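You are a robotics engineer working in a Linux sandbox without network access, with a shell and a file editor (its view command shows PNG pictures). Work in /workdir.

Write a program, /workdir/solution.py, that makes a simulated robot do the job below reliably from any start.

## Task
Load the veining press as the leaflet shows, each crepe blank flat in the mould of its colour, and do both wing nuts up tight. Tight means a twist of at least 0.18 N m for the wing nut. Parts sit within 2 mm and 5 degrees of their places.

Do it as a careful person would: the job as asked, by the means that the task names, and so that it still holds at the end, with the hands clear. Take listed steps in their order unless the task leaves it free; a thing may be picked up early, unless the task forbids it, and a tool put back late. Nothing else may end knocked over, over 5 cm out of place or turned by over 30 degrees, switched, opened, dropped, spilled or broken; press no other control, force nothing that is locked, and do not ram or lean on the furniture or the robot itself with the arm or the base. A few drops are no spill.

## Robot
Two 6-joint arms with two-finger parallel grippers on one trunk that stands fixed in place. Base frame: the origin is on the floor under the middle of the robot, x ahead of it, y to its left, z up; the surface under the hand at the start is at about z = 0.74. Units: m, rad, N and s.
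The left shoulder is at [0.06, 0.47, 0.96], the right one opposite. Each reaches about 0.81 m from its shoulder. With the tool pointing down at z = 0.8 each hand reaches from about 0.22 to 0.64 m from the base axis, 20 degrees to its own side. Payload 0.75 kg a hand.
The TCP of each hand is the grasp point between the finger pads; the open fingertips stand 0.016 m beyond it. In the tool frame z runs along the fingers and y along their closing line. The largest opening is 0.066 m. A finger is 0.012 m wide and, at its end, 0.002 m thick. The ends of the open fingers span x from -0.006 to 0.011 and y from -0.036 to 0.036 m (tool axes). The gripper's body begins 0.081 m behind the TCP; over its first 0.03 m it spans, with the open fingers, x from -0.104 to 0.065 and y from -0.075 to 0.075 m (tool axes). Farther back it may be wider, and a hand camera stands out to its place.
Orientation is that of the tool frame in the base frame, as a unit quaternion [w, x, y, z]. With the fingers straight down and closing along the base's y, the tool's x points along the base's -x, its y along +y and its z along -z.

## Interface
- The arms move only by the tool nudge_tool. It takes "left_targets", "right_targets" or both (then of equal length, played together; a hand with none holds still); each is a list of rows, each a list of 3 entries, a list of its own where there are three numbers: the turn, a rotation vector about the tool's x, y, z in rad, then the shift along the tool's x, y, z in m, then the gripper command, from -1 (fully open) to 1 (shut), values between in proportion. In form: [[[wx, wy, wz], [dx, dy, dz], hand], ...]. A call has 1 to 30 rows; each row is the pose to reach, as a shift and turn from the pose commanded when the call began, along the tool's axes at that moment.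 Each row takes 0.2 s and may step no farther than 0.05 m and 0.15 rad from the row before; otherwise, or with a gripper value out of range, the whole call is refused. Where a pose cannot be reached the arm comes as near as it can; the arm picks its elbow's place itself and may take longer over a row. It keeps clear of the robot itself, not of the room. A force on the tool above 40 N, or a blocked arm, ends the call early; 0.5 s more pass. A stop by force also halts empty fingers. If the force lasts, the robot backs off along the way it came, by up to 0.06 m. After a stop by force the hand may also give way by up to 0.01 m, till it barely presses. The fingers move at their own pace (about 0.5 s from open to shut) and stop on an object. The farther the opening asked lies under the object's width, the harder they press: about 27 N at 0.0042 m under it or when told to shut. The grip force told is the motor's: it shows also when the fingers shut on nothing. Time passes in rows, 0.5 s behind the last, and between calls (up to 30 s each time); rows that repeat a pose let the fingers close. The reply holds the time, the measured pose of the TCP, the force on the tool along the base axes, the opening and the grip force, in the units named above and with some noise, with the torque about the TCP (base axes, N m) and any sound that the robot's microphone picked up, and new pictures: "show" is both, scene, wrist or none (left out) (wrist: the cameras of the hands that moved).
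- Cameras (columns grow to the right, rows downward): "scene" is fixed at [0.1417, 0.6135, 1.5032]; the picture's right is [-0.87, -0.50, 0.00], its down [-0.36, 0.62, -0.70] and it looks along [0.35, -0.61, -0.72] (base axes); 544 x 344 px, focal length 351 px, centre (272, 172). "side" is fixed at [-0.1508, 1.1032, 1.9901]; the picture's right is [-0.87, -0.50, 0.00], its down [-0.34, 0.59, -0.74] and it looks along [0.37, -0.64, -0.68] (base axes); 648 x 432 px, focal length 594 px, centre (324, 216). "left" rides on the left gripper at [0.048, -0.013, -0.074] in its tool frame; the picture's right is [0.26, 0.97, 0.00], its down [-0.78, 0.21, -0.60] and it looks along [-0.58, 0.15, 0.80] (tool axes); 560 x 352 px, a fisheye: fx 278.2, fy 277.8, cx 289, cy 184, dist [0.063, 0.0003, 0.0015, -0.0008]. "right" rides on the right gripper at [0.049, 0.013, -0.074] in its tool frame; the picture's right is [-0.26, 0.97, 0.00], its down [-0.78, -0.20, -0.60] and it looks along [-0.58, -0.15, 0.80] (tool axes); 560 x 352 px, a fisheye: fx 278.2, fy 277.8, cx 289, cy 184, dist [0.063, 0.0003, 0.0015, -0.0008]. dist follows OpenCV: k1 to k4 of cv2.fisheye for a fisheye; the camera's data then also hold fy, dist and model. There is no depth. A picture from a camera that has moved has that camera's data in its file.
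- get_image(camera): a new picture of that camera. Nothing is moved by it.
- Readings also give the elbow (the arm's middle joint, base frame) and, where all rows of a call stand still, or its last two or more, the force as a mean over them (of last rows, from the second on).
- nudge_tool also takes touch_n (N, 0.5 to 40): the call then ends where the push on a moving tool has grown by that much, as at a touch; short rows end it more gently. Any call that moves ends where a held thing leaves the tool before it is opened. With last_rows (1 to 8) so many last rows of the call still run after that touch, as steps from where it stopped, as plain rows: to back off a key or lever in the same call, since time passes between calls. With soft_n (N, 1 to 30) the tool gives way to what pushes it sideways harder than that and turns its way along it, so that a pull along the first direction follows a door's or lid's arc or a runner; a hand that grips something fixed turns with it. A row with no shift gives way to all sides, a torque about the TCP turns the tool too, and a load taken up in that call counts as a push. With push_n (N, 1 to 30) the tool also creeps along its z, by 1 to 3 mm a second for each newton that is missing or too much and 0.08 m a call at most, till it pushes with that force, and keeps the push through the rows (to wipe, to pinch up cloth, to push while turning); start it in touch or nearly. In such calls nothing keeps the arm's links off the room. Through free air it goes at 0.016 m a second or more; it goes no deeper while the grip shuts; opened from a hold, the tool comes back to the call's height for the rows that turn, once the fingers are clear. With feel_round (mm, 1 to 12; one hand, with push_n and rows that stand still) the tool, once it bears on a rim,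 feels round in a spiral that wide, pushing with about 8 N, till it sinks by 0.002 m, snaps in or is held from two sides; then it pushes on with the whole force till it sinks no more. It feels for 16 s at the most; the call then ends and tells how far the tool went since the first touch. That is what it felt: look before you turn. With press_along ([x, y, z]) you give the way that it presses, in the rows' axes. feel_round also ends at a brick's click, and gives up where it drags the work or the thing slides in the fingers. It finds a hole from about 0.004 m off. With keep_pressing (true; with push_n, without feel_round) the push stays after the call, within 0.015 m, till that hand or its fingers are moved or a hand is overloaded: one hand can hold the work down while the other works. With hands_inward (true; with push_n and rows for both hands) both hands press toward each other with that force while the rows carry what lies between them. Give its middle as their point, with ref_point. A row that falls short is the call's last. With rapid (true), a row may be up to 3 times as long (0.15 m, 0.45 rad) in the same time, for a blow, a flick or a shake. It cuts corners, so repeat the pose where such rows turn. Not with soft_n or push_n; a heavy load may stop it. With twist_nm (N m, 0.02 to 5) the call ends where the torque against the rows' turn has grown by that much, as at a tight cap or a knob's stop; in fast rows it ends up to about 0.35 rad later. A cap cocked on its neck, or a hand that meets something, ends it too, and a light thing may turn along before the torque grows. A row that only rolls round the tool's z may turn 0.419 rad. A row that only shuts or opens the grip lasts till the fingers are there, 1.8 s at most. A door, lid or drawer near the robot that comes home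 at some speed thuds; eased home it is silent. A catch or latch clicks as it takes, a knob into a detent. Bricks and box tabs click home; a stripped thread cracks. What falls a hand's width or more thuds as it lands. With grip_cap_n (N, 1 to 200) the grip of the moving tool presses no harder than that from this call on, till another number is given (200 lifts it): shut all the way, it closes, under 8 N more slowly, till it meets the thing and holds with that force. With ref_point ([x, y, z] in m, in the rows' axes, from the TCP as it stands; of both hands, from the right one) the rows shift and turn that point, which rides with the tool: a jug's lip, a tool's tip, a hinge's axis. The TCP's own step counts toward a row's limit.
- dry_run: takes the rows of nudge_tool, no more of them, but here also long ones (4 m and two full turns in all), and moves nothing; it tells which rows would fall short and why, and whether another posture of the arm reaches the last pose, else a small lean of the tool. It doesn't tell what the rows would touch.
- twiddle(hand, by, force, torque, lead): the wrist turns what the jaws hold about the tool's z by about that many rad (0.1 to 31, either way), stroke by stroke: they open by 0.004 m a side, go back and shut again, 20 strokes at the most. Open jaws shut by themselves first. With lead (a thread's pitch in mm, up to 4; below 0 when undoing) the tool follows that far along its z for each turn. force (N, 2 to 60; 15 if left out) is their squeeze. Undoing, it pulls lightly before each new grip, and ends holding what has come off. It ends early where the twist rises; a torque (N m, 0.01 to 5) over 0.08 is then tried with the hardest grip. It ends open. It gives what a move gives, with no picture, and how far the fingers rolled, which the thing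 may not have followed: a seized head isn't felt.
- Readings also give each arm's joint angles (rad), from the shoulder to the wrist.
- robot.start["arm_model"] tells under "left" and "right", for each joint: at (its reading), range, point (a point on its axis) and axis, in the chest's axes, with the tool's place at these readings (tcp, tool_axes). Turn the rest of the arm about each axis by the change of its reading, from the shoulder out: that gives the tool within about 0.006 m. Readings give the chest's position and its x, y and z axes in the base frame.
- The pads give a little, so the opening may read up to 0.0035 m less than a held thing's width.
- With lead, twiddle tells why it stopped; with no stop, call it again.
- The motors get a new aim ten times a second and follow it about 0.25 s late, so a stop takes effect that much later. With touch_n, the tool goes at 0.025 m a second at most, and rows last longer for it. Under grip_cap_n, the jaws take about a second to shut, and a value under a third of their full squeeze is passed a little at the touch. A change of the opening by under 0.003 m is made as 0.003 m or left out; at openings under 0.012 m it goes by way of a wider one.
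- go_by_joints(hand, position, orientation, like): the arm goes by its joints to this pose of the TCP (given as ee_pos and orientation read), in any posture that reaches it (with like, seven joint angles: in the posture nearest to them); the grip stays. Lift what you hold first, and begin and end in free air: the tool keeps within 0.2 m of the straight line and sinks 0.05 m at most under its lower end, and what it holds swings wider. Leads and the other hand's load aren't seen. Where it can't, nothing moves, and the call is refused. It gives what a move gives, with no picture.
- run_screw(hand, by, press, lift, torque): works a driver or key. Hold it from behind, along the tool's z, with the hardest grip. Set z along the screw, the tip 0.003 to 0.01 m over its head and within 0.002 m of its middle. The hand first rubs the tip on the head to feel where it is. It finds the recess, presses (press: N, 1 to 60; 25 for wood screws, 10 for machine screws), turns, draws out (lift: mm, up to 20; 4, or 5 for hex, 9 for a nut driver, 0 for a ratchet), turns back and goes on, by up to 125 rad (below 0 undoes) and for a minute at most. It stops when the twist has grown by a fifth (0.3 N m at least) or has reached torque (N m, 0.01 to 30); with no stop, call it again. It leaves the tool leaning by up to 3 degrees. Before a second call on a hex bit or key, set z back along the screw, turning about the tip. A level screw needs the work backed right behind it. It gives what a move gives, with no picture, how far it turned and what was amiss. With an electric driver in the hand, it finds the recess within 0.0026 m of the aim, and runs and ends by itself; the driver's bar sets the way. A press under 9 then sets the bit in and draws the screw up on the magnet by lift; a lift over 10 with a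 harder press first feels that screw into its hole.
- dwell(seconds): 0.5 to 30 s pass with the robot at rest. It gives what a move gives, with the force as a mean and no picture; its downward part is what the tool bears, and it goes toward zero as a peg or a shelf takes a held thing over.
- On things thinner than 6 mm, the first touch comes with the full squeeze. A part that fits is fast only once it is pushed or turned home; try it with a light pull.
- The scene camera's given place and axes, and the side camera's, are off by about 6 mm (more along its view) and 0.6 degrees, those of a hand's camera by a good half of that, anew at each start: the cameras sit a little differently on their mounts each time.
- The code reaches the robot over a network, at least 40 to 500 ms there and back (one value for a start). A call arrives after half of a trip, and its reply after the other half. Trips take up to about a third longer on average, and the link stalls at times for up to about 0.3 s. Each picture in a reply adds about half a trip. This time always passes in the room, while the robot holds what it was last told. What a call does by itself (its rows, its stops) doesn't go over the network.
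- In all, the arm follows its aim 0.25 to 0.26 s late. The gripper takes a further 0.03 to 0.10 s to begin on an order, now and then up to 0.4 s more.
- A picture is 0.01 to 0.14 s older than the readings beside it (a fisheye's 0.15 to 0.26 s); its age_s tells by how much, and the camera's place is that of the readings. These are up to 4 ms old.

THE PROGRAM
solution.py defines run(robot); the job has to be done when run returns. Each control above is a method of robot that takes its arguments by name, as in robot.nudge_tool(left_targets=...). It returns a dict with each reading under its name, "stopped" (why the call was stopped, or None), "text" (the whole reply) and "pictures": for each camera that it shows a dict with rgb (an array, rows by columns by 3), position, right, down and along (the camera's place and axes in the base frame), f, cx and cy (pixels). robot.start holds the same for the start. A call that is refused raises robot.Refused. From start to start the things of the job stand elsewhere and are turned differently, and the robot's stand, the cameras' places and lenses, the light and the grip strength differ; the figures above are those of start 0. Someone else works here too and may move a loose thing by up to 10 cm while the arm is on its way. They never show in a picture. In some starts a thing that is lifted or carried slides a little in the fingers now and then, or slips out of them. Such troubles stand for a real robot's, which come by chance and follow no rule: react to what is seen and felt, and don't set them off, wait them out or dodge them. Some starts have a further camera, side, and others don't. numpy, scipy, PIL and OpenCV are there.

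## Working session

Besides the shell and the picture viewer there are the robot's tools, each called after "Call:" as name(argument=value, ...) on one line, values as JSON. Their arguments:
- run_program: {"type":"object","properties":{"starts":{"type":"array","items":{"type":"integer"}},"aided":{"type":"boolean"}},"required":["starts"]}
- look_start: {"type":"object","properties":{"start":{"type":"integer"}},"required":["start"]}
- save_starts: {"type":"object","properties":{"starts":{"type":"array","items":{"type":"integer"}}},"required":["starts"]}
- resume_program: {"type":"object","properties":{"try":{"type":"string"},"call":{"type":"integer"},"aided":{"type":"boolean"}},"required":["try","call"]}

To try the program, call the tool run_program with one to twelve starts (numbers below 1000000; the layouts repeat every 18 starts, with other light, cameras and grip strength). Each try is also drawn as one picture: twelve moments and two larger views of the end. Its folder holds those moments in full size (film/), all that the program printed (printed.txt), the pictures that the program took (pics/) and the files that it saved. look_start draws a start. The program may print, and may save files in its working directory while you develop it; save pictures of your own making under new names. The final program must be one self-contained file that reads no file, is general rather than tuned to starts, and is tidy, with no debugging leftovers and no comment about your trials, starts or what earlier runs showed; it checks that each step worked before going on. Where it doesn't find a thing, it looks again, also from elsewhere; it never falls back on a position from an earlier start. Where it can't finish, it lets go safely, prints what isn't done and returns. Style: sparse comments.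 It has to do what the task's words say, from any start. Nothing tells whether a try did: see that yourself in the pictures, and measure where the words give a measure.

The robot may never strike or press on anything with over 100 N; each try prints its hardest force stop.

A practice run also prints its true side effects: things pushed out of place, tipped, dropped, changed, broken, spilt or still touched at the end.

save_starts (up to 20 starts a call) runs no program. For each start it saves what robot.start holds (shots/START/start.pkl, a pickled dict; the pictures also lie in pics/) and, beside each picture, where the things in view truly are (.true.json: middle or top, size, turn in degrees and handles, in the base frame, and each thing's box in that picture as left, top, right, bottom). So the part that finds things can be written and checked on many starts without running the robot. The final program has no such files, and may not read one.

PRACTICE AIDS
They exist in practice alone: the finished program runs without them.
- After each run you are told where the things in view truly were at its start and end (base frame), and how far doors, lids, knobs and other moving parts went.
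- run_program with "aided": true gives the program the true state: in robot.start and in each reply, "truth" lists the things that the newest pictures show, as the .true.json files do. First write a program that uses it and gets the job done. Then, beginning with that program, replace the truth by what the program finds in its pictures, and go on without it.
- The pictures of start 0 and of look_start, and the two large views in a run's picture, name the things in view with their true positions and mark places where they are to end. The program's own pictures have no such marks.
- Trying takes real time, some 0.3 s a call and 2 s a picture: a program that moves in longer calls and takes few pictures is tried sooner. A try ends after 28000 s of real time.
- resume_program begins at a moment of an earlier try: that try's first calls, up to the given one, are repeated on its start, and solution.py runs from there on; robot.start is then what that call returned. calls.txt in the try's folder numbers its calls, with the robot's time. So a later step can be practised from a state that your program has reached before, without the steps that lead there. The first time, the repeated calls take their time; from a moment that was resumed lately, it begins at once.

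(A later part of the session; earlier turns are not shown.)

```bash
cd /workdir; cat src/p3_vision.py
```

```text
# ---------------------------------------------------------------- pictures

# Redness and yellowness beyond the table's, from log ratios of the channels: lowest and highest of each.
COLOURS = {
    "green": ((-1.0, -0.38), (-0.15, 0.7)),
    "pink": ((0.12, 0.6), (-0.75, -0.22)),
    "blue": ((-0.6, -0.2), (-0.8, -0.3)),
    "lime": ((-3.0, -0.7), (0.9, 6.0)),
    "magenta": ((0.8, 5.0), (-2.5, -0.45)),
    "orange": ((0.02, 0.17), (-0.12, 0.45)),
    "pale": ((-0.1, -0.022), (-0.17, 0.07)),
    "steel": ((-0.2, 0.05), (-0.55, -0.17)),
    "brass": ((-0.8, 0.2), (0.36, 6.0)),
    "gleam": ((-0.4, -0.11), (-0.12, 0.6)),
}
SHINY, COMMON = ("steel", "brass"), ("steel", "orange", "pale")


def sample(image, pixels):
    shape, row = pixels.shape[:-1], pixels.reshape(-1, 2).astype(np.float32)
    grid = np.pad(row, ((0, -len(row) % 512), (0, 0))).reshape(-1, 512, 2)
    values = cv2.remap(image, grid[..., 0], grid[..., 1], cv2.INTER_LINEAR, borderMode=cv2.BORDER_CONSTANT)
    return values.reshape((-1,) + image.shape[2:])[:len(row)].reshape(shape + image.shape[2:])


def camera_of(picture):
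    u, _, v = np.linalg.svd(np.array([picture["right"], picture["down"], picture["along"]], float).T)
    return frame(picture["position"], u @ v)


class View:
    """A picture from a hand camera. Its place follows the arm's calibration."""

    def __init__(self, picture, arm):
        self.arm, self.q = arm, arm.q.copy()
        self.focal = np.array([picture["f"], picture.get("fy", picture["f"])])
        self.centre = np.array([picture["cx"], picture["cy"]], float)
        self.bend = np.array(picture["dist"], float)
        rgb = np.asarray(picture["rgb"], np.float32)
        logs = np.log(cv2.GaussianBlur(rgb, (0, 0), 1.0) + 4)
        tones = np.dstack([logs[..., 0] - logs[..., 1], logs[..., 1] - logs[..., 2], logs.max(2)])
        if arm.table_tones is None:
            wood = (tones[..., 2] > 4.2) & (tones[..., 0] > 0.04) & (tones[..., 1] > 0.15)
            arm.table_tones = np.median(tones[wood], 0)
        self.tones = tones - arm.table_tones
        self.tones[..., 0] -= 0.3 * self.tones[..., 1]
        self.clear, self.glaring = self.not_fingers(), rgb[..., :2].min(2) > 235
        red_green, green_blue, brightness = arm.table_tones
        white = np.exp(brightness - np.cumsum([0, red_green - 0.17, green_blue - 0.32]))
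        self.image = cv2.GaussianBlur(rgb, (0, 0), 0.7) / white.astype(np.float32)
        self.tints = 2 * (self.image - self.image.mean(2, keepdims=True))

    def not_fingers(self):
        dark = (self.tones[..., 2] < -0.85).astype(np.uint8)
        _, labels = cv2.connectedComponents(dark)
        thick = cv2.erode((self.tones[..., 2] < -1.2).astype(np.uint8), np.ones((19, 19), np.uint8)) > 0
        fingers = np.isin(labels, np.unique(labels[thick])) & (dark > 0)
        clear = cv2.erode(1 - fingers.astype(np.float32), np.ones((7, 7), np.uint8))
        clear[:3], clear[-3:], clear[:, :3], clear[:, -3:] = 0, 0, 0, 0
        return clear

    def hand(self, errors=None):
        return self.arm.placed(self.q, errors)

    def place(self, errors=None):
        errors = self.arm.errors if errors is None else errors
        return self.hand(errors) @ self.arm.seat @ twist(errors[CAMERA])

    def pixels(self, local, errors=None):
        """Where points, given in the camera's frame, lie in the picture."""
        lens = (self.arm.errors if errors is None else errors)[LENS]
        radius = np.maximum(np.hypot(local[..., 0], local[..., 1]), 1e-9)
        angle = np.minimum(np.arctan2(radius, local[..., 2]), 1.5)
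        bent = angle * np.polyval(np.r_[self.bend[::-1], 1], angle ** 2)
        return self.centre + lens[:2] + self.focal * (1 + lens[2]) * local[..., :2] * (bent / radius)[..., None]

    def project(self, points):
        return self.pixels(apply(inverse(self.place()), points))

    def sight(self, pixel):
        """The direction in which a pixel looks."""
        lens = self.arm.errors[LENS]
        flat_offset = (pixel - self.centre - lens[:2]) / (self.focal * (1 + lens[2])) + 1e-9
        angle = bent = np.linalg.norm(flat_offset)
        for _ in range(6):
            angle = bent / np.polyval(np.r_[self.bend[::-1], 1], angle ** 2)
        return self.place()[:3, :3] @ np.r_[np.sin(angle) * flat_offset / bent, np.cos(angle)]

    def sees(self, points):
        return sample(self.clear, self.project(points)) > 0.99

    def paint(self, points, clear):
        """Marks the part of the picture that some points span as in sight or as hidden."""
        hull = cv2.convexHull(np.round(self.project(points)).astype(np.int32))
        cv2.fillConvexPoly(self.clear, hull, clear)
        cv2.polylines(self.clear, [hull], True, clear, 9)

    def likeness(self, colour):
        """From 0 to 1 for each pixel."""
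        result = np.clip((self.tones[..., 2] + 1.3) / 0.3, 0, 1)
        for channel, (low, high) in enumerate(COLOURS[colour]):
            value, blur = self.tones[..., channel], 0.1 * min(high - low, 1.5)
            result = result * np.clip(np.minimum(value - low, high - value) / (2 * blur) + 0.5, 0, 1)
        return result.astype(np.float32)

    def edges_near(self, edges, pose, reach, image):
        """Finds the picture's edge across each edge point: pixels, normals, and which were seen and found."""
        relative = inverse(self.place()) @ pose
        at = self.pixels(apply(relative, edges[:, :3]))
        along = unit(self.pixels(apply(relative, edges[:, :3] + 1e-4 * edges[:, 3:])) - at + 1e-9)
        across = along[:, ::-1] * [1, -1]
        steps = np.arange(-reach - 1, reach + 1.01, 0.5)
        profile = sum(sample(image, (at + k * along)[:, None] + steps[:, None] * across[:, None]) for k in (-1, 0, 1))
        slope = np.linalg.norm(profile[:, 2:] - profile[:, :-2], axis=2) / 3
        steps, rows = steps[1:-1], np.arange(len(at))
        peak = np.pad((slope[:, 1:-1] >= slope[:, :-2]) & (slope[:, 1:-1] >= slope[:, 2:]), ((0, 0), (1, 1)))
        best = np.argmax((peak * slope * np.exp(-0.5 * (steps / reach) ** 2))[:, 1:-1], 1) + 1
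        before, top, after = (slope[rows, best + k] for k in (-1, 0, 1))
        offset = steps[best] + 0.25 * np.clip((before - after) / np.minimum(before - 2 * top + after, -1e-6), -2, 2)
        found = at + offset[:, None] * across
        seen = (sample(self.clear, at) > 0.99) & (sample(self.clear, found) > 0.99)
        return found, across, seen, seen & peak[rows, best] & (top > 0.02)


# ---------------------------------------------------------------- shapes

STUD_SPACING, STUD_RADIUS, STUD_TIP, STUD_HEIGHT = 0.132, 0.0039, 0.0031, 0.096
BASE, PLATE, POCKET = 0.022, 0.014, 0.004
STUDS = np.array([[STUD_SPACING / 2, 0, 0], [-STUD_SPACING / 2, 0, 0]])


def rim(corners, z, step=0.003):
    """Points and tangents along a closed outline."""
    parts = []
    for start, end in zip(corners, np.roll(corners, -1, 0)):
        count = max(int(np.linalg.norm(end - start) / step), 1)
        points = start + (end - start) * ((np.arange(count) + 0.5) / count)[:, None]
        parts.append(np.c_[points, np.full(count, z), np.tile(unit(end - start), (count, 1)), np.zeros(count)])
    return np.vstack(parts)


def rectangle(length, width):
    return np.array([[1, 1], [-1, 1], [-1, -1], [1, -1]]) * [length / 2, width / 2]


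def circle(radius, x=0.0, count=24):
    angles = np.arange(count) * 2 * np.pi / count
    return np.c_[x + radius * np.cos(angles), radius * np.sin(angles)]


def leaf(length, width):
    """A blank's outline. It lies a little behind the middle of the wire."""
    x = np.linspace(-1, 1, 15)[:-1]
    half = np.c_[x * length / 2, (x ** 2 - 1) * width / 2]
    return np.vstack([half, -half]) - [0.0009, 0]


class Shape:
    """A flat-topped thing. Its frame lies in the middle of its underside, with x along it."""

    def __init__(self, name, colour, outline, height, marks=(), period=np.pi):
        self.name, self.colour, self.outline, self.height, self.period = name, colour, outline, height, period
        self.length, self.width = np.ptp(outline, axis=0)
        self.rims = np.vstack([rim(corners, height) for corners in (outline, *marks)])
        grid = np.mgrid[-1:1:25j, -1:1:9j].reshape(2, -1).T * [self.length / 2, self.width / 2] * 0.85
        inside = [cv2.pointPolygonTest((1e3 * outline).astype(np.float32), tuple(1.1e3 * p), False) > 0 for p in grid]
        self.face = np.c_[grid[inside], np.full(sum(inside), height)]
        self.hull = np.vstack([rim(outline, z, 0.01)[:, :3] for z in (0, height)])
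        self.lumps, self.holes = [self.hull], np.array([np.r_[mark.mean(0), 0] for mark in marks])
        self.middle, self.probes = height / 2 * Z, rim(outline, height / 2, self.length / 16)[:, :3]

    def edges(self, eye):
        return self.rims

    def contour(self, eye):
        """Points on the silhouette as seen from a point."""
        edges = rim(self.outline, 0, self.length / 16)
        far = (np.cross(edges[:, 3:], Z) * (edges[:, :3] - eye)).sum(1) > 0
        return edges[:, :3] + np.outer(far == (eye[2] > 0), self.height * Z)


class Studs:
    """The steel parts of the press's studs over a stack, and the washers on them if there are any."""
    name, colour, period = "studs", "steel", np.pi

    def __init__(self, stack, feet=STUDS, washers=False):
        self.feet, self.stack, self.washers = feet, stack, washers
        self.heights = np.arange(max(stack + 0.005, 0.066), STUD_HEIGHT - 0.003, 0.0007)[:, None]

    def edges(self, eye):
        parts = []
        for stud in self.feet:
            sight = (eye - stud) * [1, 1, 0]
            angle = np.arccos(min(STUD_RADIUS / np.linalg.norm(sight), 1))
            for side in (1, -1):
                foot = stud + STUD_RADIUS * turn(side * angle * Z) @ unit(sight)
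                parts.append(np.c_[foot + self.heights * Z, np.tile(Z, (len(self.heights), 1))])
            top = rim(circle(STUD_TIP, stud[0], 32), STUD_HEIGHT)
            parts.append(top[unit(top[:, :2] - stud[:2]) @ unit(sight[:2]) < (0.6 if self.washers else -0.4)])
            if self.washers:
                parts.append(rim(circle(0.012, stud[0], 32), self.stack + 0.003))
        return np.vstack(parts)


HOLES = [circle(0.0045, x) for x in STUDS[:, 0]]
LEAF_MOULD = Shape("leaf mould", "green", rectangle(0.16, 0.05), PLATE, HOLES)
PETAL_MOULD = Shape("petal mould", "pink", rectangle(0.16, 0.05), PLATE, HOLES)
COVER_MOULD = Shape("cover mould", "blue", rectangle(0.16, 0.05), PLATE, HOLES)
PRESSURE_PLATE = Shape("pressure plate", "orange", rectangle(0.176, 0.052), PLATE, HOLES)
MOULDS = [PETAL_MOULD, LEAF_MOULD, COVER_MOULD]
LEAF_BLANK = Shape("leaf blank", "lime", leaf(0.084, 0.03), 0.0018)
PETAL_BLANK = Shape("petal blank", "magenta", leaf(0.084, 0.03), 0.0018)
WASHERS = [Shape("washer", "steel", circle(0.012, count=40), 0.003, [circle(0.0044)], period=0) for _ in STUDS]
BOARD = Shape("blank board", "pale", rectangle(0.21, 0.27), 0.018)
PRESS = Shape("press base", "orange", rectangle(0.198, 0.088), BASE - 0.0013)

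# Stands and pegs on the blank board: x, y, length, width, top.
BOARD_FITTINGS = ([(x, y, size, size, 0.031) for x in (0.06, -0.06) for y, size in ((-0.1, 0.018), (-0.035, 0.007))]
                  + [(0, y, 0.062, 0.013, 0.026) for y in (0.035, 0.1)])
STANDS = np.array([[0, 0.1, 0.026], [0, 0.035, 0.026], [-0.06, -0.1, 0.026], [0.06, -0.1, 0.026]])
PEGS = np.array([[0.06, -0.035, 0.021], [-0.06, -0.035, 0.021]])
RACK_PARTS = [(0, 0, 0.2, 0.31, 0.018), (0.03, 0, 0.008, 0.3, 0.026), (-0.03, 0, 0.008, 0.3, 0.026)]


# ---------------------------------------------------------------- finding and measuring

def least_squares(misses, start, spread, scale, rounds=3, prior=None):
    """Robust Gauss-Newton; spread tells how far each unknown may be from its prior."""
    x = np.array(start, float)
    prior = x.copy() if prior is None else prior
    for _ in range(rounds):
        miss = misses(x)
        slopes = np.stack([(misses(x + 1e-3 * step) - miss) / 1e-3 for step in np.diag(spread)], 1)
        weights = 1 / (scale ** 2 + miss ** 2) / 4
        normal = slopes.T @ (slopes * weights[:, None]) + np.eye(len(x))
        x -= spread * np.linalg.solve(normal, slopes.T @ (weights * miss) + (x - prior) / spread)
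    return x


class Sighting:
    """The edges of one shape as found in one view."""

    def __init__(self, shape, pose, view, reach):
        self.shape, self.view = shape, view
        edges = shape.edges(apply(inverse(pose), view.place()[:3, 3]))
        image = view.tints if isinstance(shape, Studs) and not shape.washers else view.image
        found, across, seen, good = view.edges_near(edges, pose, reach, image)
        self.points, self.found, self.across = edges[good, :3], found[good], across[good]
        self.seen, self.total = seen.sum(), len(edges)

    def misses(self, relative, errors=None):
        return ((self.view.pixels(apply(relative, self.points), errors) - self.found) * self.across).sum(1)


LEVEL = np.array([0.02, 0.02, 1e-5, 1e-5, 1e-5, 0.2])
NEARLY_LEVEL = np.array([0.02, 0.02, 0.002, 0.015, 0.015, 0.2])
FREE = np.array([0.02, 0.02, 0.02, 0.1, 0.1, 0.2])
TUMBLED = np.repeat([0.005, 0.2], 3)
IN_HAND = np.array([0.01, 0.005, 0.005, 0.05, 0.1, 0.05])


def fit(shape, pose, views, spread=LEVEL, reaches=(10, 6, 3, 2, 1.5), axes=np.eye(3)):
    """Moves the pose till the shape's edges lie on those in the views. The spread is along the axes.

    Returns it with the share of the edges in sight that match, and the share in sight.
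    """
    x = np.zeros(6)
    eyes = [inverse(view.place()) for view in views]
    for reach in reaches:
        sightings = [Sighting(shape, nudged(pose, x, axes), view, reach) for view in views]

        def misses(change):
            now = nudged(pose, change, axes)
            return np.concatenate([s.misses(eye @ now) for s, eye in zip(sightings, eyes)])

        x = least_squares(misses, x, spread, 0.15 * reach, 2, np.zeros(6))
    seen = sum(s.seen for s in sightings)
    return nudged(pose, x, axes), (abs(misses(x)) < 0.8).sum() / max(seen, 10), seen / sum(s.total for s in sightings)


def like(pose, other, shape):
    """The same pose of a symmetric thing, turned to be nearest to another."""
    angle = yaw_of(inverse(pose) @ other)
    return pose @ flat(0, 0, 0, angle - wrap(angle, shape.period) if shape.period else angle)


def coloured(shape, pose, view):
    """How much of the shape's top has its colour, as far as it is in sight."""
    points = apply(pose, shape.face)
    seen = view.sees(points)
    return sample(view.likeness(shape.colour), view.project(points))[seen].sum() / max(seen.sum(), 10)


def held_pose(shape, view, seat):
    """Where a held thing is, also if it has slid or tipped between the pads; None if it isn't seen there."""
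    best, middle, axes = (0, None), np.array([0, 0, FINGERTIP - 0.005]), view.hand()[:3, :3]
    if shape.colour in SHINY:
        gap = view.arm.opening / 2 - 0.003
        view.paint(apply(view.hand(), list(itertools.product((-0.025, 0.025), (-gap, gap), (0.005, 0.03)))), 1)
        tipping = 0.01 if shape in NUTS else 1
        spread = IN_HAND * [1, 1, 0.01, tipping, tipping, 1]
        pose, matched, _ = fit(shape, view.hand() @ seat, [view], spread, (10, 6, 3, 2, 1.5), axes)
        best = matched + 0.15, pose
    spins = (0, 0.3, -0.3, 0.6, -0.6) if shape in NUTS else (0,)
    slides = itertools.product((0, 0.003, -0.003, 0.007, -0.006), (0, 0.004, -0.004), (0, 1, -1, 2, -2, 4, -4), spins)
    for down, along, tip, spin in sorted(slides, key=lambda s: abs(np.array(s)) @ [1, 1, 0.002, 0.01])[:140]:
        if best[0] > (0.78 if shape in NUTS else 0.87):
            break
        guess = shifted(turned(seat, np.array([0, tip * 0.004 / shape.length, spin]), middle), (along, 0, down))
        pose, matched, seen = fit(shape, view.hand() @ guess, [view], IN_HAND, (6, 3, 2, 1.5), axes)
        if matched > best[0] and seen > 0.25 and (shape.colour in SHINY or coloured(shape, pose, view) > 0.5):
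            best = matched, pose
    return best[1] if best[0] > 0.6 else None


def candidates(shape, view, near, radius, count=3):
    """Level poses within a radius of a point where the view shows a patch of the shape's size and colour."""
    cell = shape.length / 60 + 0.0004
    rim_width = max(0.008, 3 * cell)
    half = int((np.hypot(shape.length, shape.width) / 2 + rim_width) / cell) + 1
    steps = np.arange(-int(radius / cell) - half, int(radius / cell) + half + 1) * cell
    grid = np.dstack([*np.meshgrid(near[0] + steps, near[1] + steps), np.full((len(steps),) * 2, near[2])])
    pixels = view.project(grid + shape.height / 2 * Z)
    votes = (2 * sample(view.likeness(shape.colour), pixels) - 1) * (sample(view.clear, pixels) > 0.99)
    scores, yaws = [], np.arange(0, shape.period + 1e-6, np.pi / 40)
    for yaw in yaws:
        inside = np.zeros((2 * half + 1,) * 2, np.uint8)
        corners = shape.outline @ turn(yaw * Z)[:2, :2].T / cell + half
        cv2.fillPoly(inside, [np.round(16 * corners).astype(np.int32)], 1, shift=4)
        around = (cv2.distanceTransform(1 - inside, cv2.DIST_L2, 3) <= rim_width / cell) - inside
        kernel = (inside / inside.sum() - 0.6 * around / around.sum()).astype(np.float32)
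        scores.append(cv2.filter2D(votes.astype(np.float32), -1, kernel, borderType=cv2.BORDER_CONSTANT))
    best, which = np.max(scores, 0), np.argmax(scores, 0)
    best[(np.linalg.norm(grid - near, axis=2) > radius) | (best < cv2.dilate(best, np.ones((9, 9), np.uint8)))] = -1
    poses = []
    for _ in range(count):
        spot = np.unravel_index(np.argmax(best), best.shape)
        if best[spot] < 0.5:
            break
        poses.append(flat(*grid[spot], yaws[which[spot]]))
        best[np.linalg.norm(grid - grid[spot], axis=2) < 0.6 * shape.width] = -1
    return poses


def detect(shape, view, near, radius, spread=NEARLY_LEVEL):
    """Poses of the shape in one view, the most certain first."""
    results = []
    for guess in candidates(shape, view, near, radius):
        away = unit((guess[:3, 3] - view.place()[:3, 3]) * [1, 1, 0])
        best = (0.5, None)
        for shift in (0 * away, away, -away, guess[:3, 0], -guess[:3, 0], guess[:3, 1], -guess[:3, 1]):
            start = shifted(guess, 0.5 * max(shape.height, 0.004) * shift)
            pose, matched, seen = fit(shape, start, [view], spread, (8, 5, 3, 2, 1.5))
            if matched > best[0] and seen > 0.4 and coloured(shape, pose, view) > 0.5:
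                best = matched, pose
            if best[0] > 0.85:
                break
        if best[1] is not None:
            results.append((-best[0] - coloured(shape, best[1], view), best[1]))
    return cheapest_first(results)


def pose_in(shape, views, rough, spread=FREE):
    """The pose that several views show about at a rough one; None if there is none."""
    def better(best, guess):
        pose, matched, seen = fit(shape, guess, views, spread, (6, 3, 2, 1.5))
        good = matched > best[0] and seen > 0.4 and max(coloured(shape, pose, view) for view in views) > 0.5
        return (matched, pose) if good else best

    guesses = [like(pose, rough, shape) for view in views
               for pose in detect(shape, view, rough[:3, 3], 0.03, spread)[:2]]
    matched, pose = functools.reduce(better, [rough] + guesses, (0.5, None))
    if shape.length > 0.1 and matched < 0.85:
        slid = [(rough if pose is None else pose) @ frame(step * 0.005 * X) for step in (1, -1, 2, -2, 3, -3)]
        matched, pose = functools.reduce(better, slid, (matched, pose))
    return pose


def pose_near(shape, view, rough):
    """The pose of a thing that has at most slid a little from a measured one; None if it isn't there."""
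    spread = np.array([0.003, 0.003, 0.001 if shape.length > 0.1 else 1e-5, 0.003, 0.003, 0.03])
    pose, matched, _ = fit(shape, rough, [view], spread, (8, 5, 3, 2, 1.5))
    return pose if matched > 0.45 and (shape.colour in SHINY or coloured(shape, pose, view) > 0.5) else None


def bundle(arm, groups, scale):
    """Fits the arm's errors to groups [pose, sightings] of level things at rest."""
    size = len(ERROR_SPREAD)

    def level(k, x):
        dx, dy, dyaw = x[size + 3 * k:size + 3 * k + 3]
        return groups[k][0] @ flat(dx, dy, 0, dyaw)

    def misses(x):
        eyes = {view: inverse(view.place(x[:size])) for view in {s.view for _, group in groups for s in group}}
        return np.concatenate([s.misses(eyes[s.view] @ level(k, x), x[:size])
                               for k, (_, group) in enumerate(groups) for s in group])

    spread = np.r_[ERROR_SPREAD, [0.05, 0.05, 0.3] * len(groups)]
    start = np.r_[arm.errors, np.zeros(3 * len(groups))]
    x = least_squares(misses, start, spread, scale, 3, start * (spread < 1e-5))
    for k, pose in enumerate([level(k, x) for k in range(len(groups))]):
        groups[k][0] = pose
    arm.errors = x[:size]


def calibrate(arm, views, things):
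    """Calibrates from views of things, given as (shape, rough pose). Returns their poses; None if they disagree."""
    groups = []
    for shape, pose in things:
        found = [(view, detect(shape, view, pose[:3, 3], 0.07, NEARLY_LEVEL if arm.groups else FREE)) for view in views]
        group = [Sighting(shape, like(poses[0], pose, shape), view, 1.5) for view, poses in found if poses]
        groups.append([pose, group])
    if len({s.view for _, group in groups for s in group}) < 0.5 * len(views):
        return None
    before = arm.errors, [pose for pose, _ in arm.groups]
    for scale in (20, 4, 1):
        bundle(arm, arm.groups + groups, scale)
    for reach in (4, 2):
        for (shape, _), group in zip(things, groups):
            parts = [shape, Studs(BASE)] if shape is PRESS else [shape]
            group[1] = [Sighting(part, group[0], view, reach) for part in parts for view in views]
        bundle(arm, arm.groups + groups, 0.15 * reach)
    misses = np.concatenate([s.misses(inverse(s.view.place()) @ pose) for pose, group in groups for s in group])
    if (abs(misses) < 0.8).sum() < 0.6 * sum(s.seen for _, group in groups for s in group):
        arm.errors = before[0]
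        for group, pose in zip(arm.groups, before[1]):
            group[0] = pose
        return None
    arm.groups += groups
    for view in views:
        del view.tones, view.image, view.tints
    return [pose for pose, _ in groups]
```

```bash
cd /workdir; cat src/p4_nut.py src/p5_bench.py
```

```text
# ---------------------------------------------------------------- wing nuts

HUB_RADIUS, HUB_HEIGHT, BORE_RADIUS, WING_THICKNESS = 0.008, 0.012, 0.004, 0.003
WING = np.array([[7, 3.2], [14.3, 6.3], [19.4, 14.7], [18.4, 21], [12.4, 21], [7, 11.3]]) * 1e-3


class Prism:
    """A convex outline drawn out from one height to another, placed by a pose."""

    def __init__(self, outline, low, high, pose):
        sides = unit(np.roll(outline, -1, 0) - outline)
        normals = np.r_[np.c_[sides[:, 1], -sides[:, 0], 0 * sides[:, 0]], [-Z, Z]]
        count = len(outline)
        self.limits = np.r_[(normals[:count, :2] * outline).sum(1), -low, high]
        edges, faces = [], []
        for k in range(count):
            last = (k - 1) % count
            for start, end, pair in ((np.r_[outline[last], low], np.r_[outline[k], low], (last, count)),
                                     (np.r_[outline[last], high], np.r_[outline[k], high], (last, count + 1)),
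                                     (np.r_[outline[k], low], np.r_[outline[k], high], (last, k))):
                steps = max(int(np.linalg.norm(end - start) / 0.001), 1)
                for part in (np.arange(steps) + 0.5) / steps:
                    edges.append(np.r_[apply(pose, start + part * (end - start)), pose[:3, :3] @ unit(end - start)])
                    faces.append(pair)
        self.edges, self.faces = np.array(edges), np.array(faces)
        self.normals = normals @ pose[:3, :3].T
        self.limits += self.normals @ pose[:3, 3]

    def silhouette(self, eye):
        facing = self.normals @ eye > self.limits
        return self.edges[facing[self.faces[:, 0]] != facing[self.faces[:, 1]]]

    def crossed(self, eye, points):
        """How far along the lines of sight they enter the prism, as a share of the way to the points; inf if not."""
        rates = (points - eye) @ self.normals.T + 1e-12
        shares = (self.limits + 0.0002 - self.normals @ eye) / rates
        enter, leave = np.where(rates < 0, shares, -np.inf).max(1), np.where(rates > 0, shares, np.inf).min(1)
        return np.where(enter < leave, enter, np.inf)


class Nut:
    """A wing nut. Its frame lies in the middle of its seat, with x along the wings."""
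    name, colour, period = "wing nut", "brass", np.pi
    length, width, height = 0.039, 2 * HUB_RADIUS, 0.021
    holes, middle = np.zeros((1, 3)), np.array([0, 0, 0.009])

    def __init__(self):
        wings = [flat(0, 0, 0, yaw) @ frame(axes=turn(np.pi / 2 * X)) for yaw in (0, np.pi)]
        self.parts = [Prism(circle(HUB_RADIUS, count=32), 0, HUB_HEIGHT, np.eye(4))]
        self.parts += [Prism(WING, -WING_THICKNESS / 2, WING_THICKNESS / 2, pose) for pose in wings]
        self.lumps = [part.edges[:, :3] for part in self.parts]
        self.hull = np.vstack([lump[::4] for lump in self.lumps])
        inner = [apply(pose, np.c_[WING.mean(0) + share * (WING - WING.mean(0)), np.zeros(6)])
                 for pose in wings for share in (0.4, 0.8)]
        rings = [np.c_[circle(0.0068, count=8), np.full(8, z)] for z in (0.001, HUB_HEIGHT - 0.001)]
        self.probes = np.vstack(inner + rings)

    def contour(self, eye):
        """Points that lie within the silhouette."""
        return self.hull

    def edges(self, eye):
        """The outline as seen from a point, and the rims of the hub's face."""
        found = []
        for part in self.parts:
            edges = part.silhouette(eye)
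            free = np.all([np.isinf(other.crossed(eye, edges[:, :3])) for other in self.parts if other is not part], 0)
            found.append(edges[free])
        if abs(unit(eye - self.middle)[2]) > 0.4:
            bore, outer = (rim(circle(r, count=32), HUB_HEIGHT * (eye[2] > 0)) for r in (BORE_RADIUS, HUB_RADIUS))
            rims = np.vstack([bore, outer[outer[:, :2] @ eye[:2] > 0]])
            found.append(rims[np.all([wing.crossed(eye, rims[:, :3]) > 1 for wing in self.parts[1:]], 0)])
        return np.vstack(found)


NUTS = [Nut() for _ in STUDS]
NUT = NUTS[0]


# ---------------------------------------------------------------- silhouettes

@functools.lru_cache(4)
def colouring(colour, view):
    """For each pixel, how likely it shows a thing of this colour. Brass also gleams."""
    gleam = view.likeness("gleam") * (view.tones[..., 2] > 0.05) if colour == "brass" else 0
    return np.maximum(view.likeness(colour), gleam)


def off_colour(shape, view):
    """For each pixel, how far it is from any that may show a shape's colour; for a flat one, from its outline."""
    colour = colouring(shape.colour, view)
    possible = (colour > 0.3) | (view.clear < 0.5) | view.glaring
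    outside = cv2.distanceTransform((~possible).astype(np.uint8), cv2.DIST_L2, 3)
    if shape in NUTS:
        return outside
    inside = cv2.morphologyEx((colour > 0.5).astype(np.uint8), cv2.MORPH_CLOSE, np.ones((7, 7), np.uint8))
    return outside - cv2.distanceTransform(inside, cv2.DIST_L2, 3)


def brassy(tones):
    return -0.31 < np.median(tones[:, 0]) < 0.02 and np.percentile(tones[:, 1], 80) > 0.55


def patches(shape, views, height):
    """Points about at a height where the views agree on a patch of a shape's colour and size, the surest first."""
    rays, slack = [], 0.38 * shape.length
    for view in views:
        mask = ((colouring(shape.colour, view) > 0.6) & (view.clear > 0.5)).astype(np.uint8)
        mask = cv2.morphologyEx(mask, cv2.MORPH_OPEN, np.ones((3, 3), np.uint8))
        mask = cv2.morphologyEx(mask, cv2.MORPH_CLOSE, np.ones((7, 7), np.uint8))
        _, labels, stats, centres = cv2.connectedComponentsWithStats(mask)
        depth = cv2.distanceTransform(mask, cv2.DIST_L2, 3)
        for k in range(1, len(centres)):
            eye, sight = view.place()[:3, 3], view.sight(centres[k])
            scale, patch = (height - eye[2]) / min(sight[2], -0.3) / view.focal[0], labels == k
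            span, core, area = max(stats[k, 2:4]) * scale, depth[patch].max() * scale, stats[k, 4] * scale ** 2
            sized = span < 1.54 * shape.length and area > 1e-4
            if sight[2] < -0.3 and sized and (shape not in NUTS or core > 0.0035 and brassy(view.tones[patch])):
                rays.append((eye, sight))
    spots = []
    while rays:
        eyes, sights = np.array(rays).transpose(1, 0, 2)
        points = eyes + sights * ((height - eyes[:, 2]) / sights[:, 2])[:, None]
        gaps = np.linalg.norm(np.cross(points[:, None] - eyes, sights), axis=2)
        best = np.argmax(np.maximum(slack - gaps, 0).sum(1))
        near = gaps[best] < slack
        across = np.eye(3) - sights[near, :, None] * sights[near, None]
        pull = np.einsum("kij,kj->i", across, eyes[near]) + 0.05 * points[best]
        spot = np.linalg.solve(across.sum(0) + 0.05 * np.eye(3), pull)
        if near.sum() > max(0.5 * sum(view.sees(spot) for view in views), min(len(views) - 1, 1)) and on_table(spot):
            spots.append(spot)
        rays = [ray for ray, gap in zip(rays, gaps[best]) if gap > 1.5 * slack]
    return spots


def patches_near(shape, views, point, radius):
    gaps = [(np.linalg.norm(spot - point), spot) for spot in patches(shape, views, point[2])]
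    return cheapest_first((gap, spot) for gap, spot in gaps if gap < radius)


def overlap(shape, pose, view):
    """How well a shape's silhouette and its colour agree in a view."""
    coloured_part = (colouring(shape.colour, view) > 0.5) * view.clear
    drawn = np.zeros(coloured_part.shape, np.uint8)
    for lump in shape.lumps:
        corners = np.round(16 * view.project(apply(pose, lump))).astype(np.int32)
        cv2.fillConvexPoly(drawn, cv2.convexHull(corners), 1, shift=4)
    inner = cv2.erode(drawn, np.ones((3, 3), np.uint8)) * view.clear
    around = cv2.dilate(drawn, np.ones((21, 21), np.uint8)) - drawn
    agreed = (inner * np.maximum(coloured_part, view.glaring)).sum()
    return agreed / max(inner.sum() + (around * coloured_part).sum(), 100)


def merit_of(shape, pose, views):
    """From 0 to 1, how well a pose agrees with the edges and the colours in some views."""
    if pose is None or not views:
        return 0
    _, matched, seen = fit(shape, pose, views, np.full(6, 1e-6), (1.5,))
    return (matched + np.mean([overlap(shape, pose, view) for view in views])) / 2 * (seen > 0.4)


def best_pose(shape, views, guesses, freedom, count):
    """Fits those of some poses that lie best on the shape's colour. Returns the best fit's merit and pose."""
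    maps, eyes = [off_colour(shape, view) for view in views], [inverse(view.place()) for view in views]

    def strays(points):
        return np.concatenate([sample(m, v.pixels(apply(e, p))) for m, v, e, p in zip(maps, views, eyes, points)], -1)

    best, probes = (0, None), np.array([apply(guess, shape.probes) for guess in guesses])
    misfit = (np.minimum(abs(strays([probes] * len(views))), 10) ** 2).mean(1)
    for start in [guesses[k] for k in np.argsort(misfit)[:count]]:
        spread, axes = freedom(start)
        contours = [shape.contour(inverse(eye @ start)[:3, 3]) for eye in eyes]
        change = np.zeros(6)
        for scale in (2,) if shape in NUTS else (12, 5, 2):
            change = least_squares(lambda x: strays([apply(nudged(start, x, axes), points) for points in contours]),
                                   change, spread, scale, 6)
        for guess in (start, nudged(start, change, axes)):
            pose, matched, seen = fit(shape, guess, views, spread, (5, 3, 2, 1.5, 1.5), axes)
            merit = (matched + np.mean([overlap(shape, pose, view) for view in views])) / 2
            if merit > best[0] and seen > 0.5:
                best = merit, pose
    return best


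def leaning_pose(shape, views, spot):
    """The merit and the pose of a flat thing that several views show about at a point, however it is tipped."""
    tips = itertools.product(np.arange(24) * np.pi / 24, np.arange(-0.6, 0.7, 0.2), np.arange(-1.4, 1.5, 0.2))
    guesses = [frame(spot, turn(yaw * Z) @ turn(pitch * Y) @ turn(roll * X)) @ frame(-shape.middle)
               for yaw, pitch, roll in tips]
    return best_pose(shape, views, guesses, lambda _: (FREE * [1, 1, 1, 3, 3, 1.5], np.eye(3)), 30)


def upright_nut(views, rough):
    """The pose of an upright nut within 2 cm of a rough one, and about as high; None if there is none."""
    steps = np.linspace(-0.02, 0.02, 15)
    guesses = [rough @ flat(x, y, 0, yaw) for x, y, yaw in itertools.product(steps, steps, np.arange(16) * np.pi / 16)]
    spread = np.array([0.005, 0.005, 0.005, 1e-5, 1e-5, 0.2])
    merit, pose = best_pose(NUT, views, guesses, lambda _: (spread, np.eye(3)), 10)
    return pose if merit > 0.55 else None


def nut_near(view, rough):
    """The pose of a nut that has at most slid a little from a rough one; None if there is none."""
    spread, axes = nut_freedom(rough)
    shifts = [(0, 0), *circle(0.002, count=6), *circle(0.0045, count=12)]
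    fits = [fit(NUT, shifted(rough, (x, y, 0)), [view], spread * [1, 1, 0.01, 1, 1, 1], (6, 4, 3, 2, 1.5), axes)
            for x, y in shifts]
    pose, matched, _ = max(fits, key=lambda result: result[1])
    return pose if matched > 0.45 and overlap(NUT, pose, view) > 0.3 else None


def nut_freedom(pose):
    """How a nut at rest may be off a pose: the spread and its axes."""
    lying = abs(pose[2, 2]) < 0.05
    axes = turn(np.arctan2(pose[1, 2], pose[0, 2]) * Z)
    return np.array([0.005, 0.005, 0.0003, 0.1 if lying else 1e-4, 1e-4, 0.2]), axes


RESTING = [np.eye(3), turn(2.13 * X)] + [turn(np.pi / 2 * X) @ turn(roll * Z) for roll in (-0.32, 0, 0.32)]


def nut_pose(views, spot, floors):
    """The pose of the nut that several views show about at a point, over one of some floors; None if there is none."""
    sight = sum(unit(view.place()[:3, 3] - spot) for view in views)

    def at(height, axes):
        return frame(spot + sight * (height - spot[2]) / sight[2] - axes @ NUT.middle, axes)

    resting = [at(floor - ((NUT.hull - NUT.middle) @ axes[2]).min(), turn(yaw * Z) @ axes)
               for floor in floors for axes in RESTING for yaw in np.arange(32) * np.pi / 16]
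    merit, pose = best_pose(NUT, views, resting, nut_freedom, 14)
    if merit < 0.82:
        tumbled = [at(spot[2], axes) for axes in Rotation.random(1500, random_state=0).as_matrix()]
        other_merit, other = best_pose(NUT, views, tumbled, lambda _: (TUMBLED, np.eye(3)), 14)
        if other_merit - 0.05 > merit:
            merit, pose = other_merit - 0.05, other
    return pose if merit > 0.62 else None


# ---------------------------------------------------------------- getting about

def hand_points(opening):
    """Points on the outside of the hand, in the tool frame."""
    points = [(x, side * (opening / 2 + y), FINGERTIP - back)
              for back in np.r_[0:0.03:0.005, 0.03:0.1:0.012] for side in (1, -1)
              for x in np.linspace(-0.006 - 0.1 * back, 0.006 + 0.2 * back, 3) for y in (0, 0.002 + 0.41 * back)]
    body = np.mgrid[-0.104:0.065:13j, -0.075:0.075:11j, -0.081:-0.081:1j].reshape(3, -1).T
    sides = [rim(rectangle(0.169, 0.15) - [0.0195, 0], z, 0.025)[:, :3] for z in (-0.11, -0.14)]
    camera = [(0.048 + 0.78 * up, y, -0.074 + 0.6 * up)
              for up in (-0.016, 0, 0.016) for y in np.linspace(-0.03, 0.03, 7)]
    return np.vstack([points, body, camera, *sides])


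def bearing(arm, point):
    return np.arctan2(*(point - arm.shoulder)[1::-1])


def block(pose, length, width, height):
    return inverse(pose), np.array([length / 2, width / 2, height])


def block_of(shape, pose):
    level = flat(*pose[:3, 3], yaw_of(pose))
    points = apply(inverse(level) @ pose, shape.hull)
    low, high = points.min(0), points.max(0)
    return block(level @ frame((low + high) * [0.5, 0.5, 0]), *(high - low)[:2], high[2])


# The robot's own stand and shoulders, and the room's sides.
FIXTURES = ([block(flat(0, 0, TABLE, 0), 0.37, 2.0, 0.105)]
            + [block(flat(0.06, y, TABLE, 0), 0.2, 0.2, 0.3) for y in (0.47, -0.47)]
            + [block(flat(0.5, y, TABLE, 0), 1.0, 0.2, 1.0) for y in (0.78, -0.735)])
CLUTTER = [block(flat(0.6, y, TABLE, 0), 0.36, 0.3, 0.075) for y in (0.62, -0.62)]
RACK_SIDE, BOARD_SIDE, MIDDLE = np.array([[0.53, 0.3, TABLE + 0.026], [0.58, -0.28, TABLE], [0.55, 0.0, TABLE]])
SURVEY_SPOTS = np.array([[0.55, 0.3], [0.58, 0.05], [0.35, 0.0], [0.33, 0.3], [0.55, 0.48]])


def distances(points, blocks):
    """For each point, how far it is from the nearest block; less than zero inside one."""
    frames, sizes = map(np.array, zip(*blocks))
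    local = points @ frames[:, :3, :3].transpose(0, 2, 1) + frames[:, None, :3, 3]
    local[..., :2] = abs(local[..., :2])
    beyond = local - sizes[:, None]
    return (np.linalg.norm(np.maximum(beyond, 0), axis=2) + np.minimum(beyond.max(2), 0)).min(0)


def clearance(points, blocks):
    """The least distance from some blocks, the leaflet and the table."""
    leaflet = np.maximum((points - LEAFLET_END) @ LEAFLET_NORMAL, LEAFLET_END[1] - points[:, 1])
    return np.min([points[:, 2] - TABLE, leaflet, distances(points, blocks)])


class Bench:
    """The two arms and what is known about the things on the table."""

    def __init__(self, robot):
        self.arms = self.left, self.right = Arm(robot, "left"), Arm(robot, "right")
        self.parked = set()
        self.press = self.board = self.rack = None
        self.loose = {}
        self.stack, self.top, self.bare, self.washered = BASE, None, [0, 1], []
        self.random = np.random.default_rng(0)

    def blocks(self, without=None):
        blocks = list(FIXTURES)
        if self.press is not None and without is not PRESS:
            blocks += [block(self.press, 0.2, 0.09, BASE), block(self.press, 0.176, 0.052, self.stack)]
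            for k, stud in enumerate(STUDS):
                size = (0.012, 0.012, STUD_HEIGHT) if k in self.bare else (0.04, 0.04, 0.109)
                blocks.append(block(self.press @ frame(stud), *size))
        if self.board is not None and without is not BOARD:
            blocks.append(block(self.board, BOARD.length, BOARD.width, BOARD.height))
            blocks += [block(self.board @ frame((x, y, 0)), *size) for x, y, *size in BOARD_FITTINGS]
        if self.rack is not None:
            blocks += [block(self.rack @ frame((x, y, 0)), *size) for x, y, *size in RACK_PARTS]
        return blocks + [block_of(shape, pose) for shape, pose in self.loose.items() if shape is not without]

    def floors(self, point):
        """The heights of the surfaces about under a point."""
        under = [(into, size) for into, size in self.blocks() if np.all(abs(apply(into, point)[:2]) < size[:2] + 0.015)]
        return {TABLE} | {round(size[2] - into[2, 3], 4) for into, size in under if size[:2].min() > 0.022}

    def outside(self, arm):
        points = hand_points(max(arm.opening, arm.width))
        return points if arm.held is None else np.vstack([points, apply(arm.held[1], arm.held[0].hull)])

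    def other(self, arm):
        return self.left if arm is self.right else self.right

    def take_turn(self, arm):
        """Gets the other arm out of the way."""
        if self.other(arm) not in self.parked:
            self.park(self.other(arm))
        self.parked.discard(arm)

    def park(self, arm):
        self.move(arm, frame((0.33, 0.41 * arm.sign, 1.0), pointing(0)))
        self.parked.add(arm)

    def travel(self, arm, pose):
        self.take_turn(arm)
        self.move(arm, pose)

    def move(self, arm, pose):
        """Goes to a pose, no higher over things than needed."""
        points, blocks, start = self.outside(arm), self.blocks(), arm.target
        margin = min(0.02, *(clearance(apply(end, points), blocks) - 0.002 for end in (start, pose)))
        for height in min(start[2, 3], pose[2, 3]) + np.arange(0, 0.26, 0.02):
            first, second = (self.raised(arm, end, height) for end in (start, pose))
            across = list(np.linspace(arm.joints(first), arm.joints(second), 25))
            if all(clearance(apply(arm.placed(q), points), blocks) > margin for q in across):
                break
        if not arm.run_through(arm.between(start, first) + across + arm.between(second, pose)):
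            arm.resync()
            raise Trouble(f"the {arm.side} arm was stopped on its way")

    @staticmethod
    def raised(arm, pose, height):
        pose = shifted(pose, max(height - pose[2, 3], 0) * Z)
        wrist = pose[:3, 3] - HAND * pose[:3, 2] - apply(arm.mount(arm.errors), arm.shoulder)
        spare = np.sqrt(max(STRETCH ** 2 - wrist[2] ** 2, 0)) / np.hypot(*wrist[:2])
        return shifted(pose, min(spare - 1, 0) * wrist * [1, 1, 0])

    # ------------------------------------------------------------ looking

    def viewpoints(self, arm, points, ranges, lean=0.3, count=60):
        """Random poses from which the hand camera has the points in sight, the best first."""
        if arm.view is None:
            self.snap(arm)
        middle, blocks, outside = points.mean(0), CLUTTER + self.blocks(), self.outside(arm)
        camera, found = arm.seat @ twist(arm.errors[CAMERA]), []
        for _ in range(40 * count):
            yaw, pitch, slope, ahead, aside = self.random.uniform(-1, 1, 5)
            axes = pointing(bearing(arm, middle) + 2.2 * yaw, lean * pitch, lean * slope)
            wide = 0.25 if arm.held is None else 0.9
            sight = unit(np.array([-0.35 - 0.35 * ahead, wide * aside + 0.08 * arm.sign, 1]))
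            pose = frame(middle - axes @ (camera[:3, 3] + self.random.uniform(*ranges) * sight), axes)
            if not arm.reaches(pose, 0.04) or arm.held is not None and (pose @ arm.held[1])[0, 3] < TABLE_EDGE + 0.12:
                continue
            share = np.mean(sample(arm.view.clear, arm.view.pixels(apply(inverse(pose @ camera), points))) > 0.99)
            hand = apply(pose, outside)
            if share > 0.6 and hand[:, 2].min() > TABLE + 0.055 and clearance(hand, blocks) > 0.02:
                lines = points[::len(points) // 12 + 1] + np.arange(0.008, 0.05, 0.008)[:, None, None] * -(axes @ sight)
                hidden = distances(lines.reshape(-1, 3), blocks[:len(blocks) - len(self.loose)]) < 0
                found.append((share - hidden.reshape(len(lines), -1).any(0).mean(), pose))
                if len(found) == count:
                    break
        return sorted(found, key=lambda item: -item[0])

    def peer(self, arm, pose):
        self.travel(arm, pose)
        return self.snap(arm)

    @staticmethod
    def snap(arm, closely=False):
        """Takes a picture, and from it how a held thing sits in the fingers."""
        view = arm.look()
        if arm.held is not None:
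            shape, seat = arm.held
            pose = held_pose(shape, view, seat) if arm.opening > arm.pinched - 0.004 else None
            if pose is not None:
                arm.held = shape, inverse(view.hand()) @ pose
            elif closely or arm.opening < arm.pinched - 0.004:
                raise Trouble(f"the {shape.name} is not in the fingers as it was")
            for part in shape.lumps:
                view.paint(apply(view.hand() @ arm.held[1], part), 0)
        return view

    def views_of(self, arm, points, ranges, count=2):
        """Pictures of some points from different sides, with little travel."""
        middle, views = points.mean(0), []
        for lean, farther in ((0.3, 0), (0.6, 0), (0.9, 0), (0.6, 0.04), (0.9, 0.1)):
            options = self.viewpoints(arm, points, (ranges[0], ranges[1] + farther), lean)
            if len(options) > 15:
                break
        if not options:
            raise NotFound(f"the {arm.side} camera can't get a view")
        for _ in range(count):
            def merit(option):
                share, pose = option
                sight = unit((pose @ arm.seat)[:3, 3] - middle)
                apart_by = min([np.linalg.norm(sight - unit(v.place()[:3, 3] - middle)) for v in views] + [0.7])
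                return 2 * share + 1.5 * apart_by + 0.5 * sight[2] - 0.1 * abs(arm.joints(pose) - arm.goal).max()
            views.append(self.peer(arm, max(options, key=merit)[1]))
        return views

    def close_views(self, arm, shape, pose, count=2):
        size = max(shape.length, shape.width)
        return self.views_of(arm, apply(pose, shape.rims[::5, :3]), (0.12 + 0.3 * size, 0.15 + 0.6 * size), count)

    def nut_views(self, arm, middle):
        return self.views_of(arm, middle + np.c_[circle(0.02, count=11), np.full(11, -0.004)], (0.12, 0.17), 3)

    def measure(self, arm, shape, pose, spread=FREE):
        """The pose of a thing, from near by; None if it isn't about there."""
        with contextlib.suppress(NotFound):
            if shape in NUTS:
                return self.measure_nut(arm, apply(pose, NUT.middle))
            views = self.close_views(arm, shape, pose)
            found = pose_in(shape, views, pose, spread)
            if spread is FREE and merit_of(shape, found, views) < 0.8:
                return self.measure_leaning(arm, shape, pose, views, found)
            return found
        return None

    def measure_nut(self, arm, middle):
        views = self.nut_views(arm, middle)
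        spots = patches_near(NUT, views, middle, 0.035) + [middle]
        poses = (nut_pose(views, spot, self.floors(spot)) for spot in spots)
        return next((pose for pose in poses if pose is not None), None)

    def measure_leaning(self, arm, shape, rough, views, found):
        """Looks again at a flat thing that does not seem to lie flat. Returns the pose found, or a better one."""
        middle, radius = apply(rough, shape.middle), 0.05 + 0.3 * shape.length
        spots = [spot for view in views for spot in patches_near(shape, [view], middle, radius)]
        if not spots:
            return found
        views = views + self.close_views(arm, shape, shifted(rough, spots[0] - middle), 3)
        views = [view for view in views if patches_near(shape, [view], middle, radius)]
        best = max(merit_of(shape, found, views) + 0.02, 0.65), found
        for spot in patches_near(shape, views, middle, radius)[:2] if len(views) > 1 else []:
            merit, pose = leaning_pose(shape, views, spot)
            if merit > best[0]:
                best = merit, like(pose, rough, shape)
        return best[1]

    def survey(self, arm, near):
        """Yields pictures of a place, then of all the table that the arm can see."""
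        for x, y in 2 * [near[:2]] + 2 * list(SURVEY_SPOTS * [1, arm.sign]):
            patch = np.c_[circle(0.1, count=12) + [x, y], np.full(12, BOARD_TOP)]
            with contextlib.suppress(NotFound):
                yield from self.views_of(arm, patch, (0.27, 0.36), 1)

    def sightings(self, shape, view, height, spread):
        """Yields rough poses of what may be a thing in a picture from farther off."""
        heights = [height]
        if spread is FREE:
            heights = [TABLE + 0.009] + [z for z in (height, TABLE + self.stack) if z > TABLE + 0.021]
        x, y, _ = apply(view.place(), (0, -0.05, 0.27))
        for z in heights:
            poses = [] if shape in NUTS else detect(shape, view, np.array([x, y, z]), 0.25, spread)
            if spread is FREE and shape.colour not in COMMON and not poses:
                poses = [frame(spot - shape.middle) for spot in patches(shape, [view], z + shape.middle[2])]
            yield from (pose for pose in poses if z != TABLE + self.stack or apart(pose, self.press)[0] < 0.13)

    def mistaken(self, shape, pose, reach=0.015):
        """Whether a pose is off the work area, or that of the thing's twin."""
        others = [p for s, p in self.loose.items() if s.name == shape.name and s is not shape]
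        if shape in WASHERS + NUTS:
            taken = self.washered if shape in WASHERS else {0, 1} - set(self.bare)
            others += [self.press @ frame(STUDS[k] + self.stack * Z) for k in taken]
        return not on_table(pose[:3, 3]) or any(apart(pose, other)[0] < reach for other in others)

    def find(self, arm, shape, last, spread=FREE):
        """Looks for a thing about its last pose, then farther and farther away, and measures it."""
        tried = []
        for view in self.survey(arm, last[:3, 3]):
            for guess in self.sightings(shape, view, last[2, 3], spread):
                if not self.mistaken(shape, guess, 0.025) and sum(apart(guess, other)[0] < 0.02 for other in tried) < 2:
                    tried.append(guess)
                    pose = self.measure(arm, shape, like(guess, last, shape), spread)
                    if pose is not None and not self.mistaken(shape, pose):
                        return pose
        raise NotFound(f"the {shape.name} was not found")

    def locate(self, arm, shape):
        """Measures a loose thing. If it isn't where it was, this arm looks for it, then the other one."""
        last = self.loose.get(shape, frame(RACK_SIDE if arm is self.left else BOARD_SIDE))
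        for seeker in (arm, self.other(arm)):
            with contextlib.suppress(NotFound):
                pose = self.measure(seeker, shape, last) if shape in self.loose else None
                if pose is None or self.mistaken(shape, pose):
                    pose = self.find(seeker, shape, last)
                self.loose[shape] = pose
                return pose
        raise NotFound(f"the {shape.name} was not found")

    def calibrate(self, arm, shapes, near, count=11):
        """Views things that lie level at a known height from many postures. Returns their poses."""
        for view in self.survey(arm, near):
            things = [(shape, flat(*poses[0][:2, 3], near[2], yaw_of(poses[0]))) for shape in shapes
                      for poses in [detect(shape, view, near, 0.25, FREE)] if poses]
            if len(things) < len(shapes):
                continue
            points = np.vstack([apply(pose, shape.rims[::7, :3]) for shape, pose in things])
            size = np.linalg.norm(points - points.mean(0), axis=1).max()
            options = [pose for _, pose in self.viewpoints(arm, points, (0.08 + size, 0.19 + size), 0.5, 120)[:80]]
            if len(options) < count:
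                continue
            joints = np.array([arm.joints(pose) for pose in options]) * [1, 1, 1, 1, 1, 0.5]
            chosen = [0]
            while len(chosen) < count:
                chosen.append(np.argmax(np.linalg.norm(joints[:, None] - joints[chosen], axis=2).min(1)))
            views = [self.peer(arm, options[k]) for k in sorted(chosen, key=lambda k: joints[k, 5])]
            poses = calibrate(arm, views, things)
            if poses is not None:
                return poses
        raise Trouble(f"the {arm.side} camera could not be calibrated")
```

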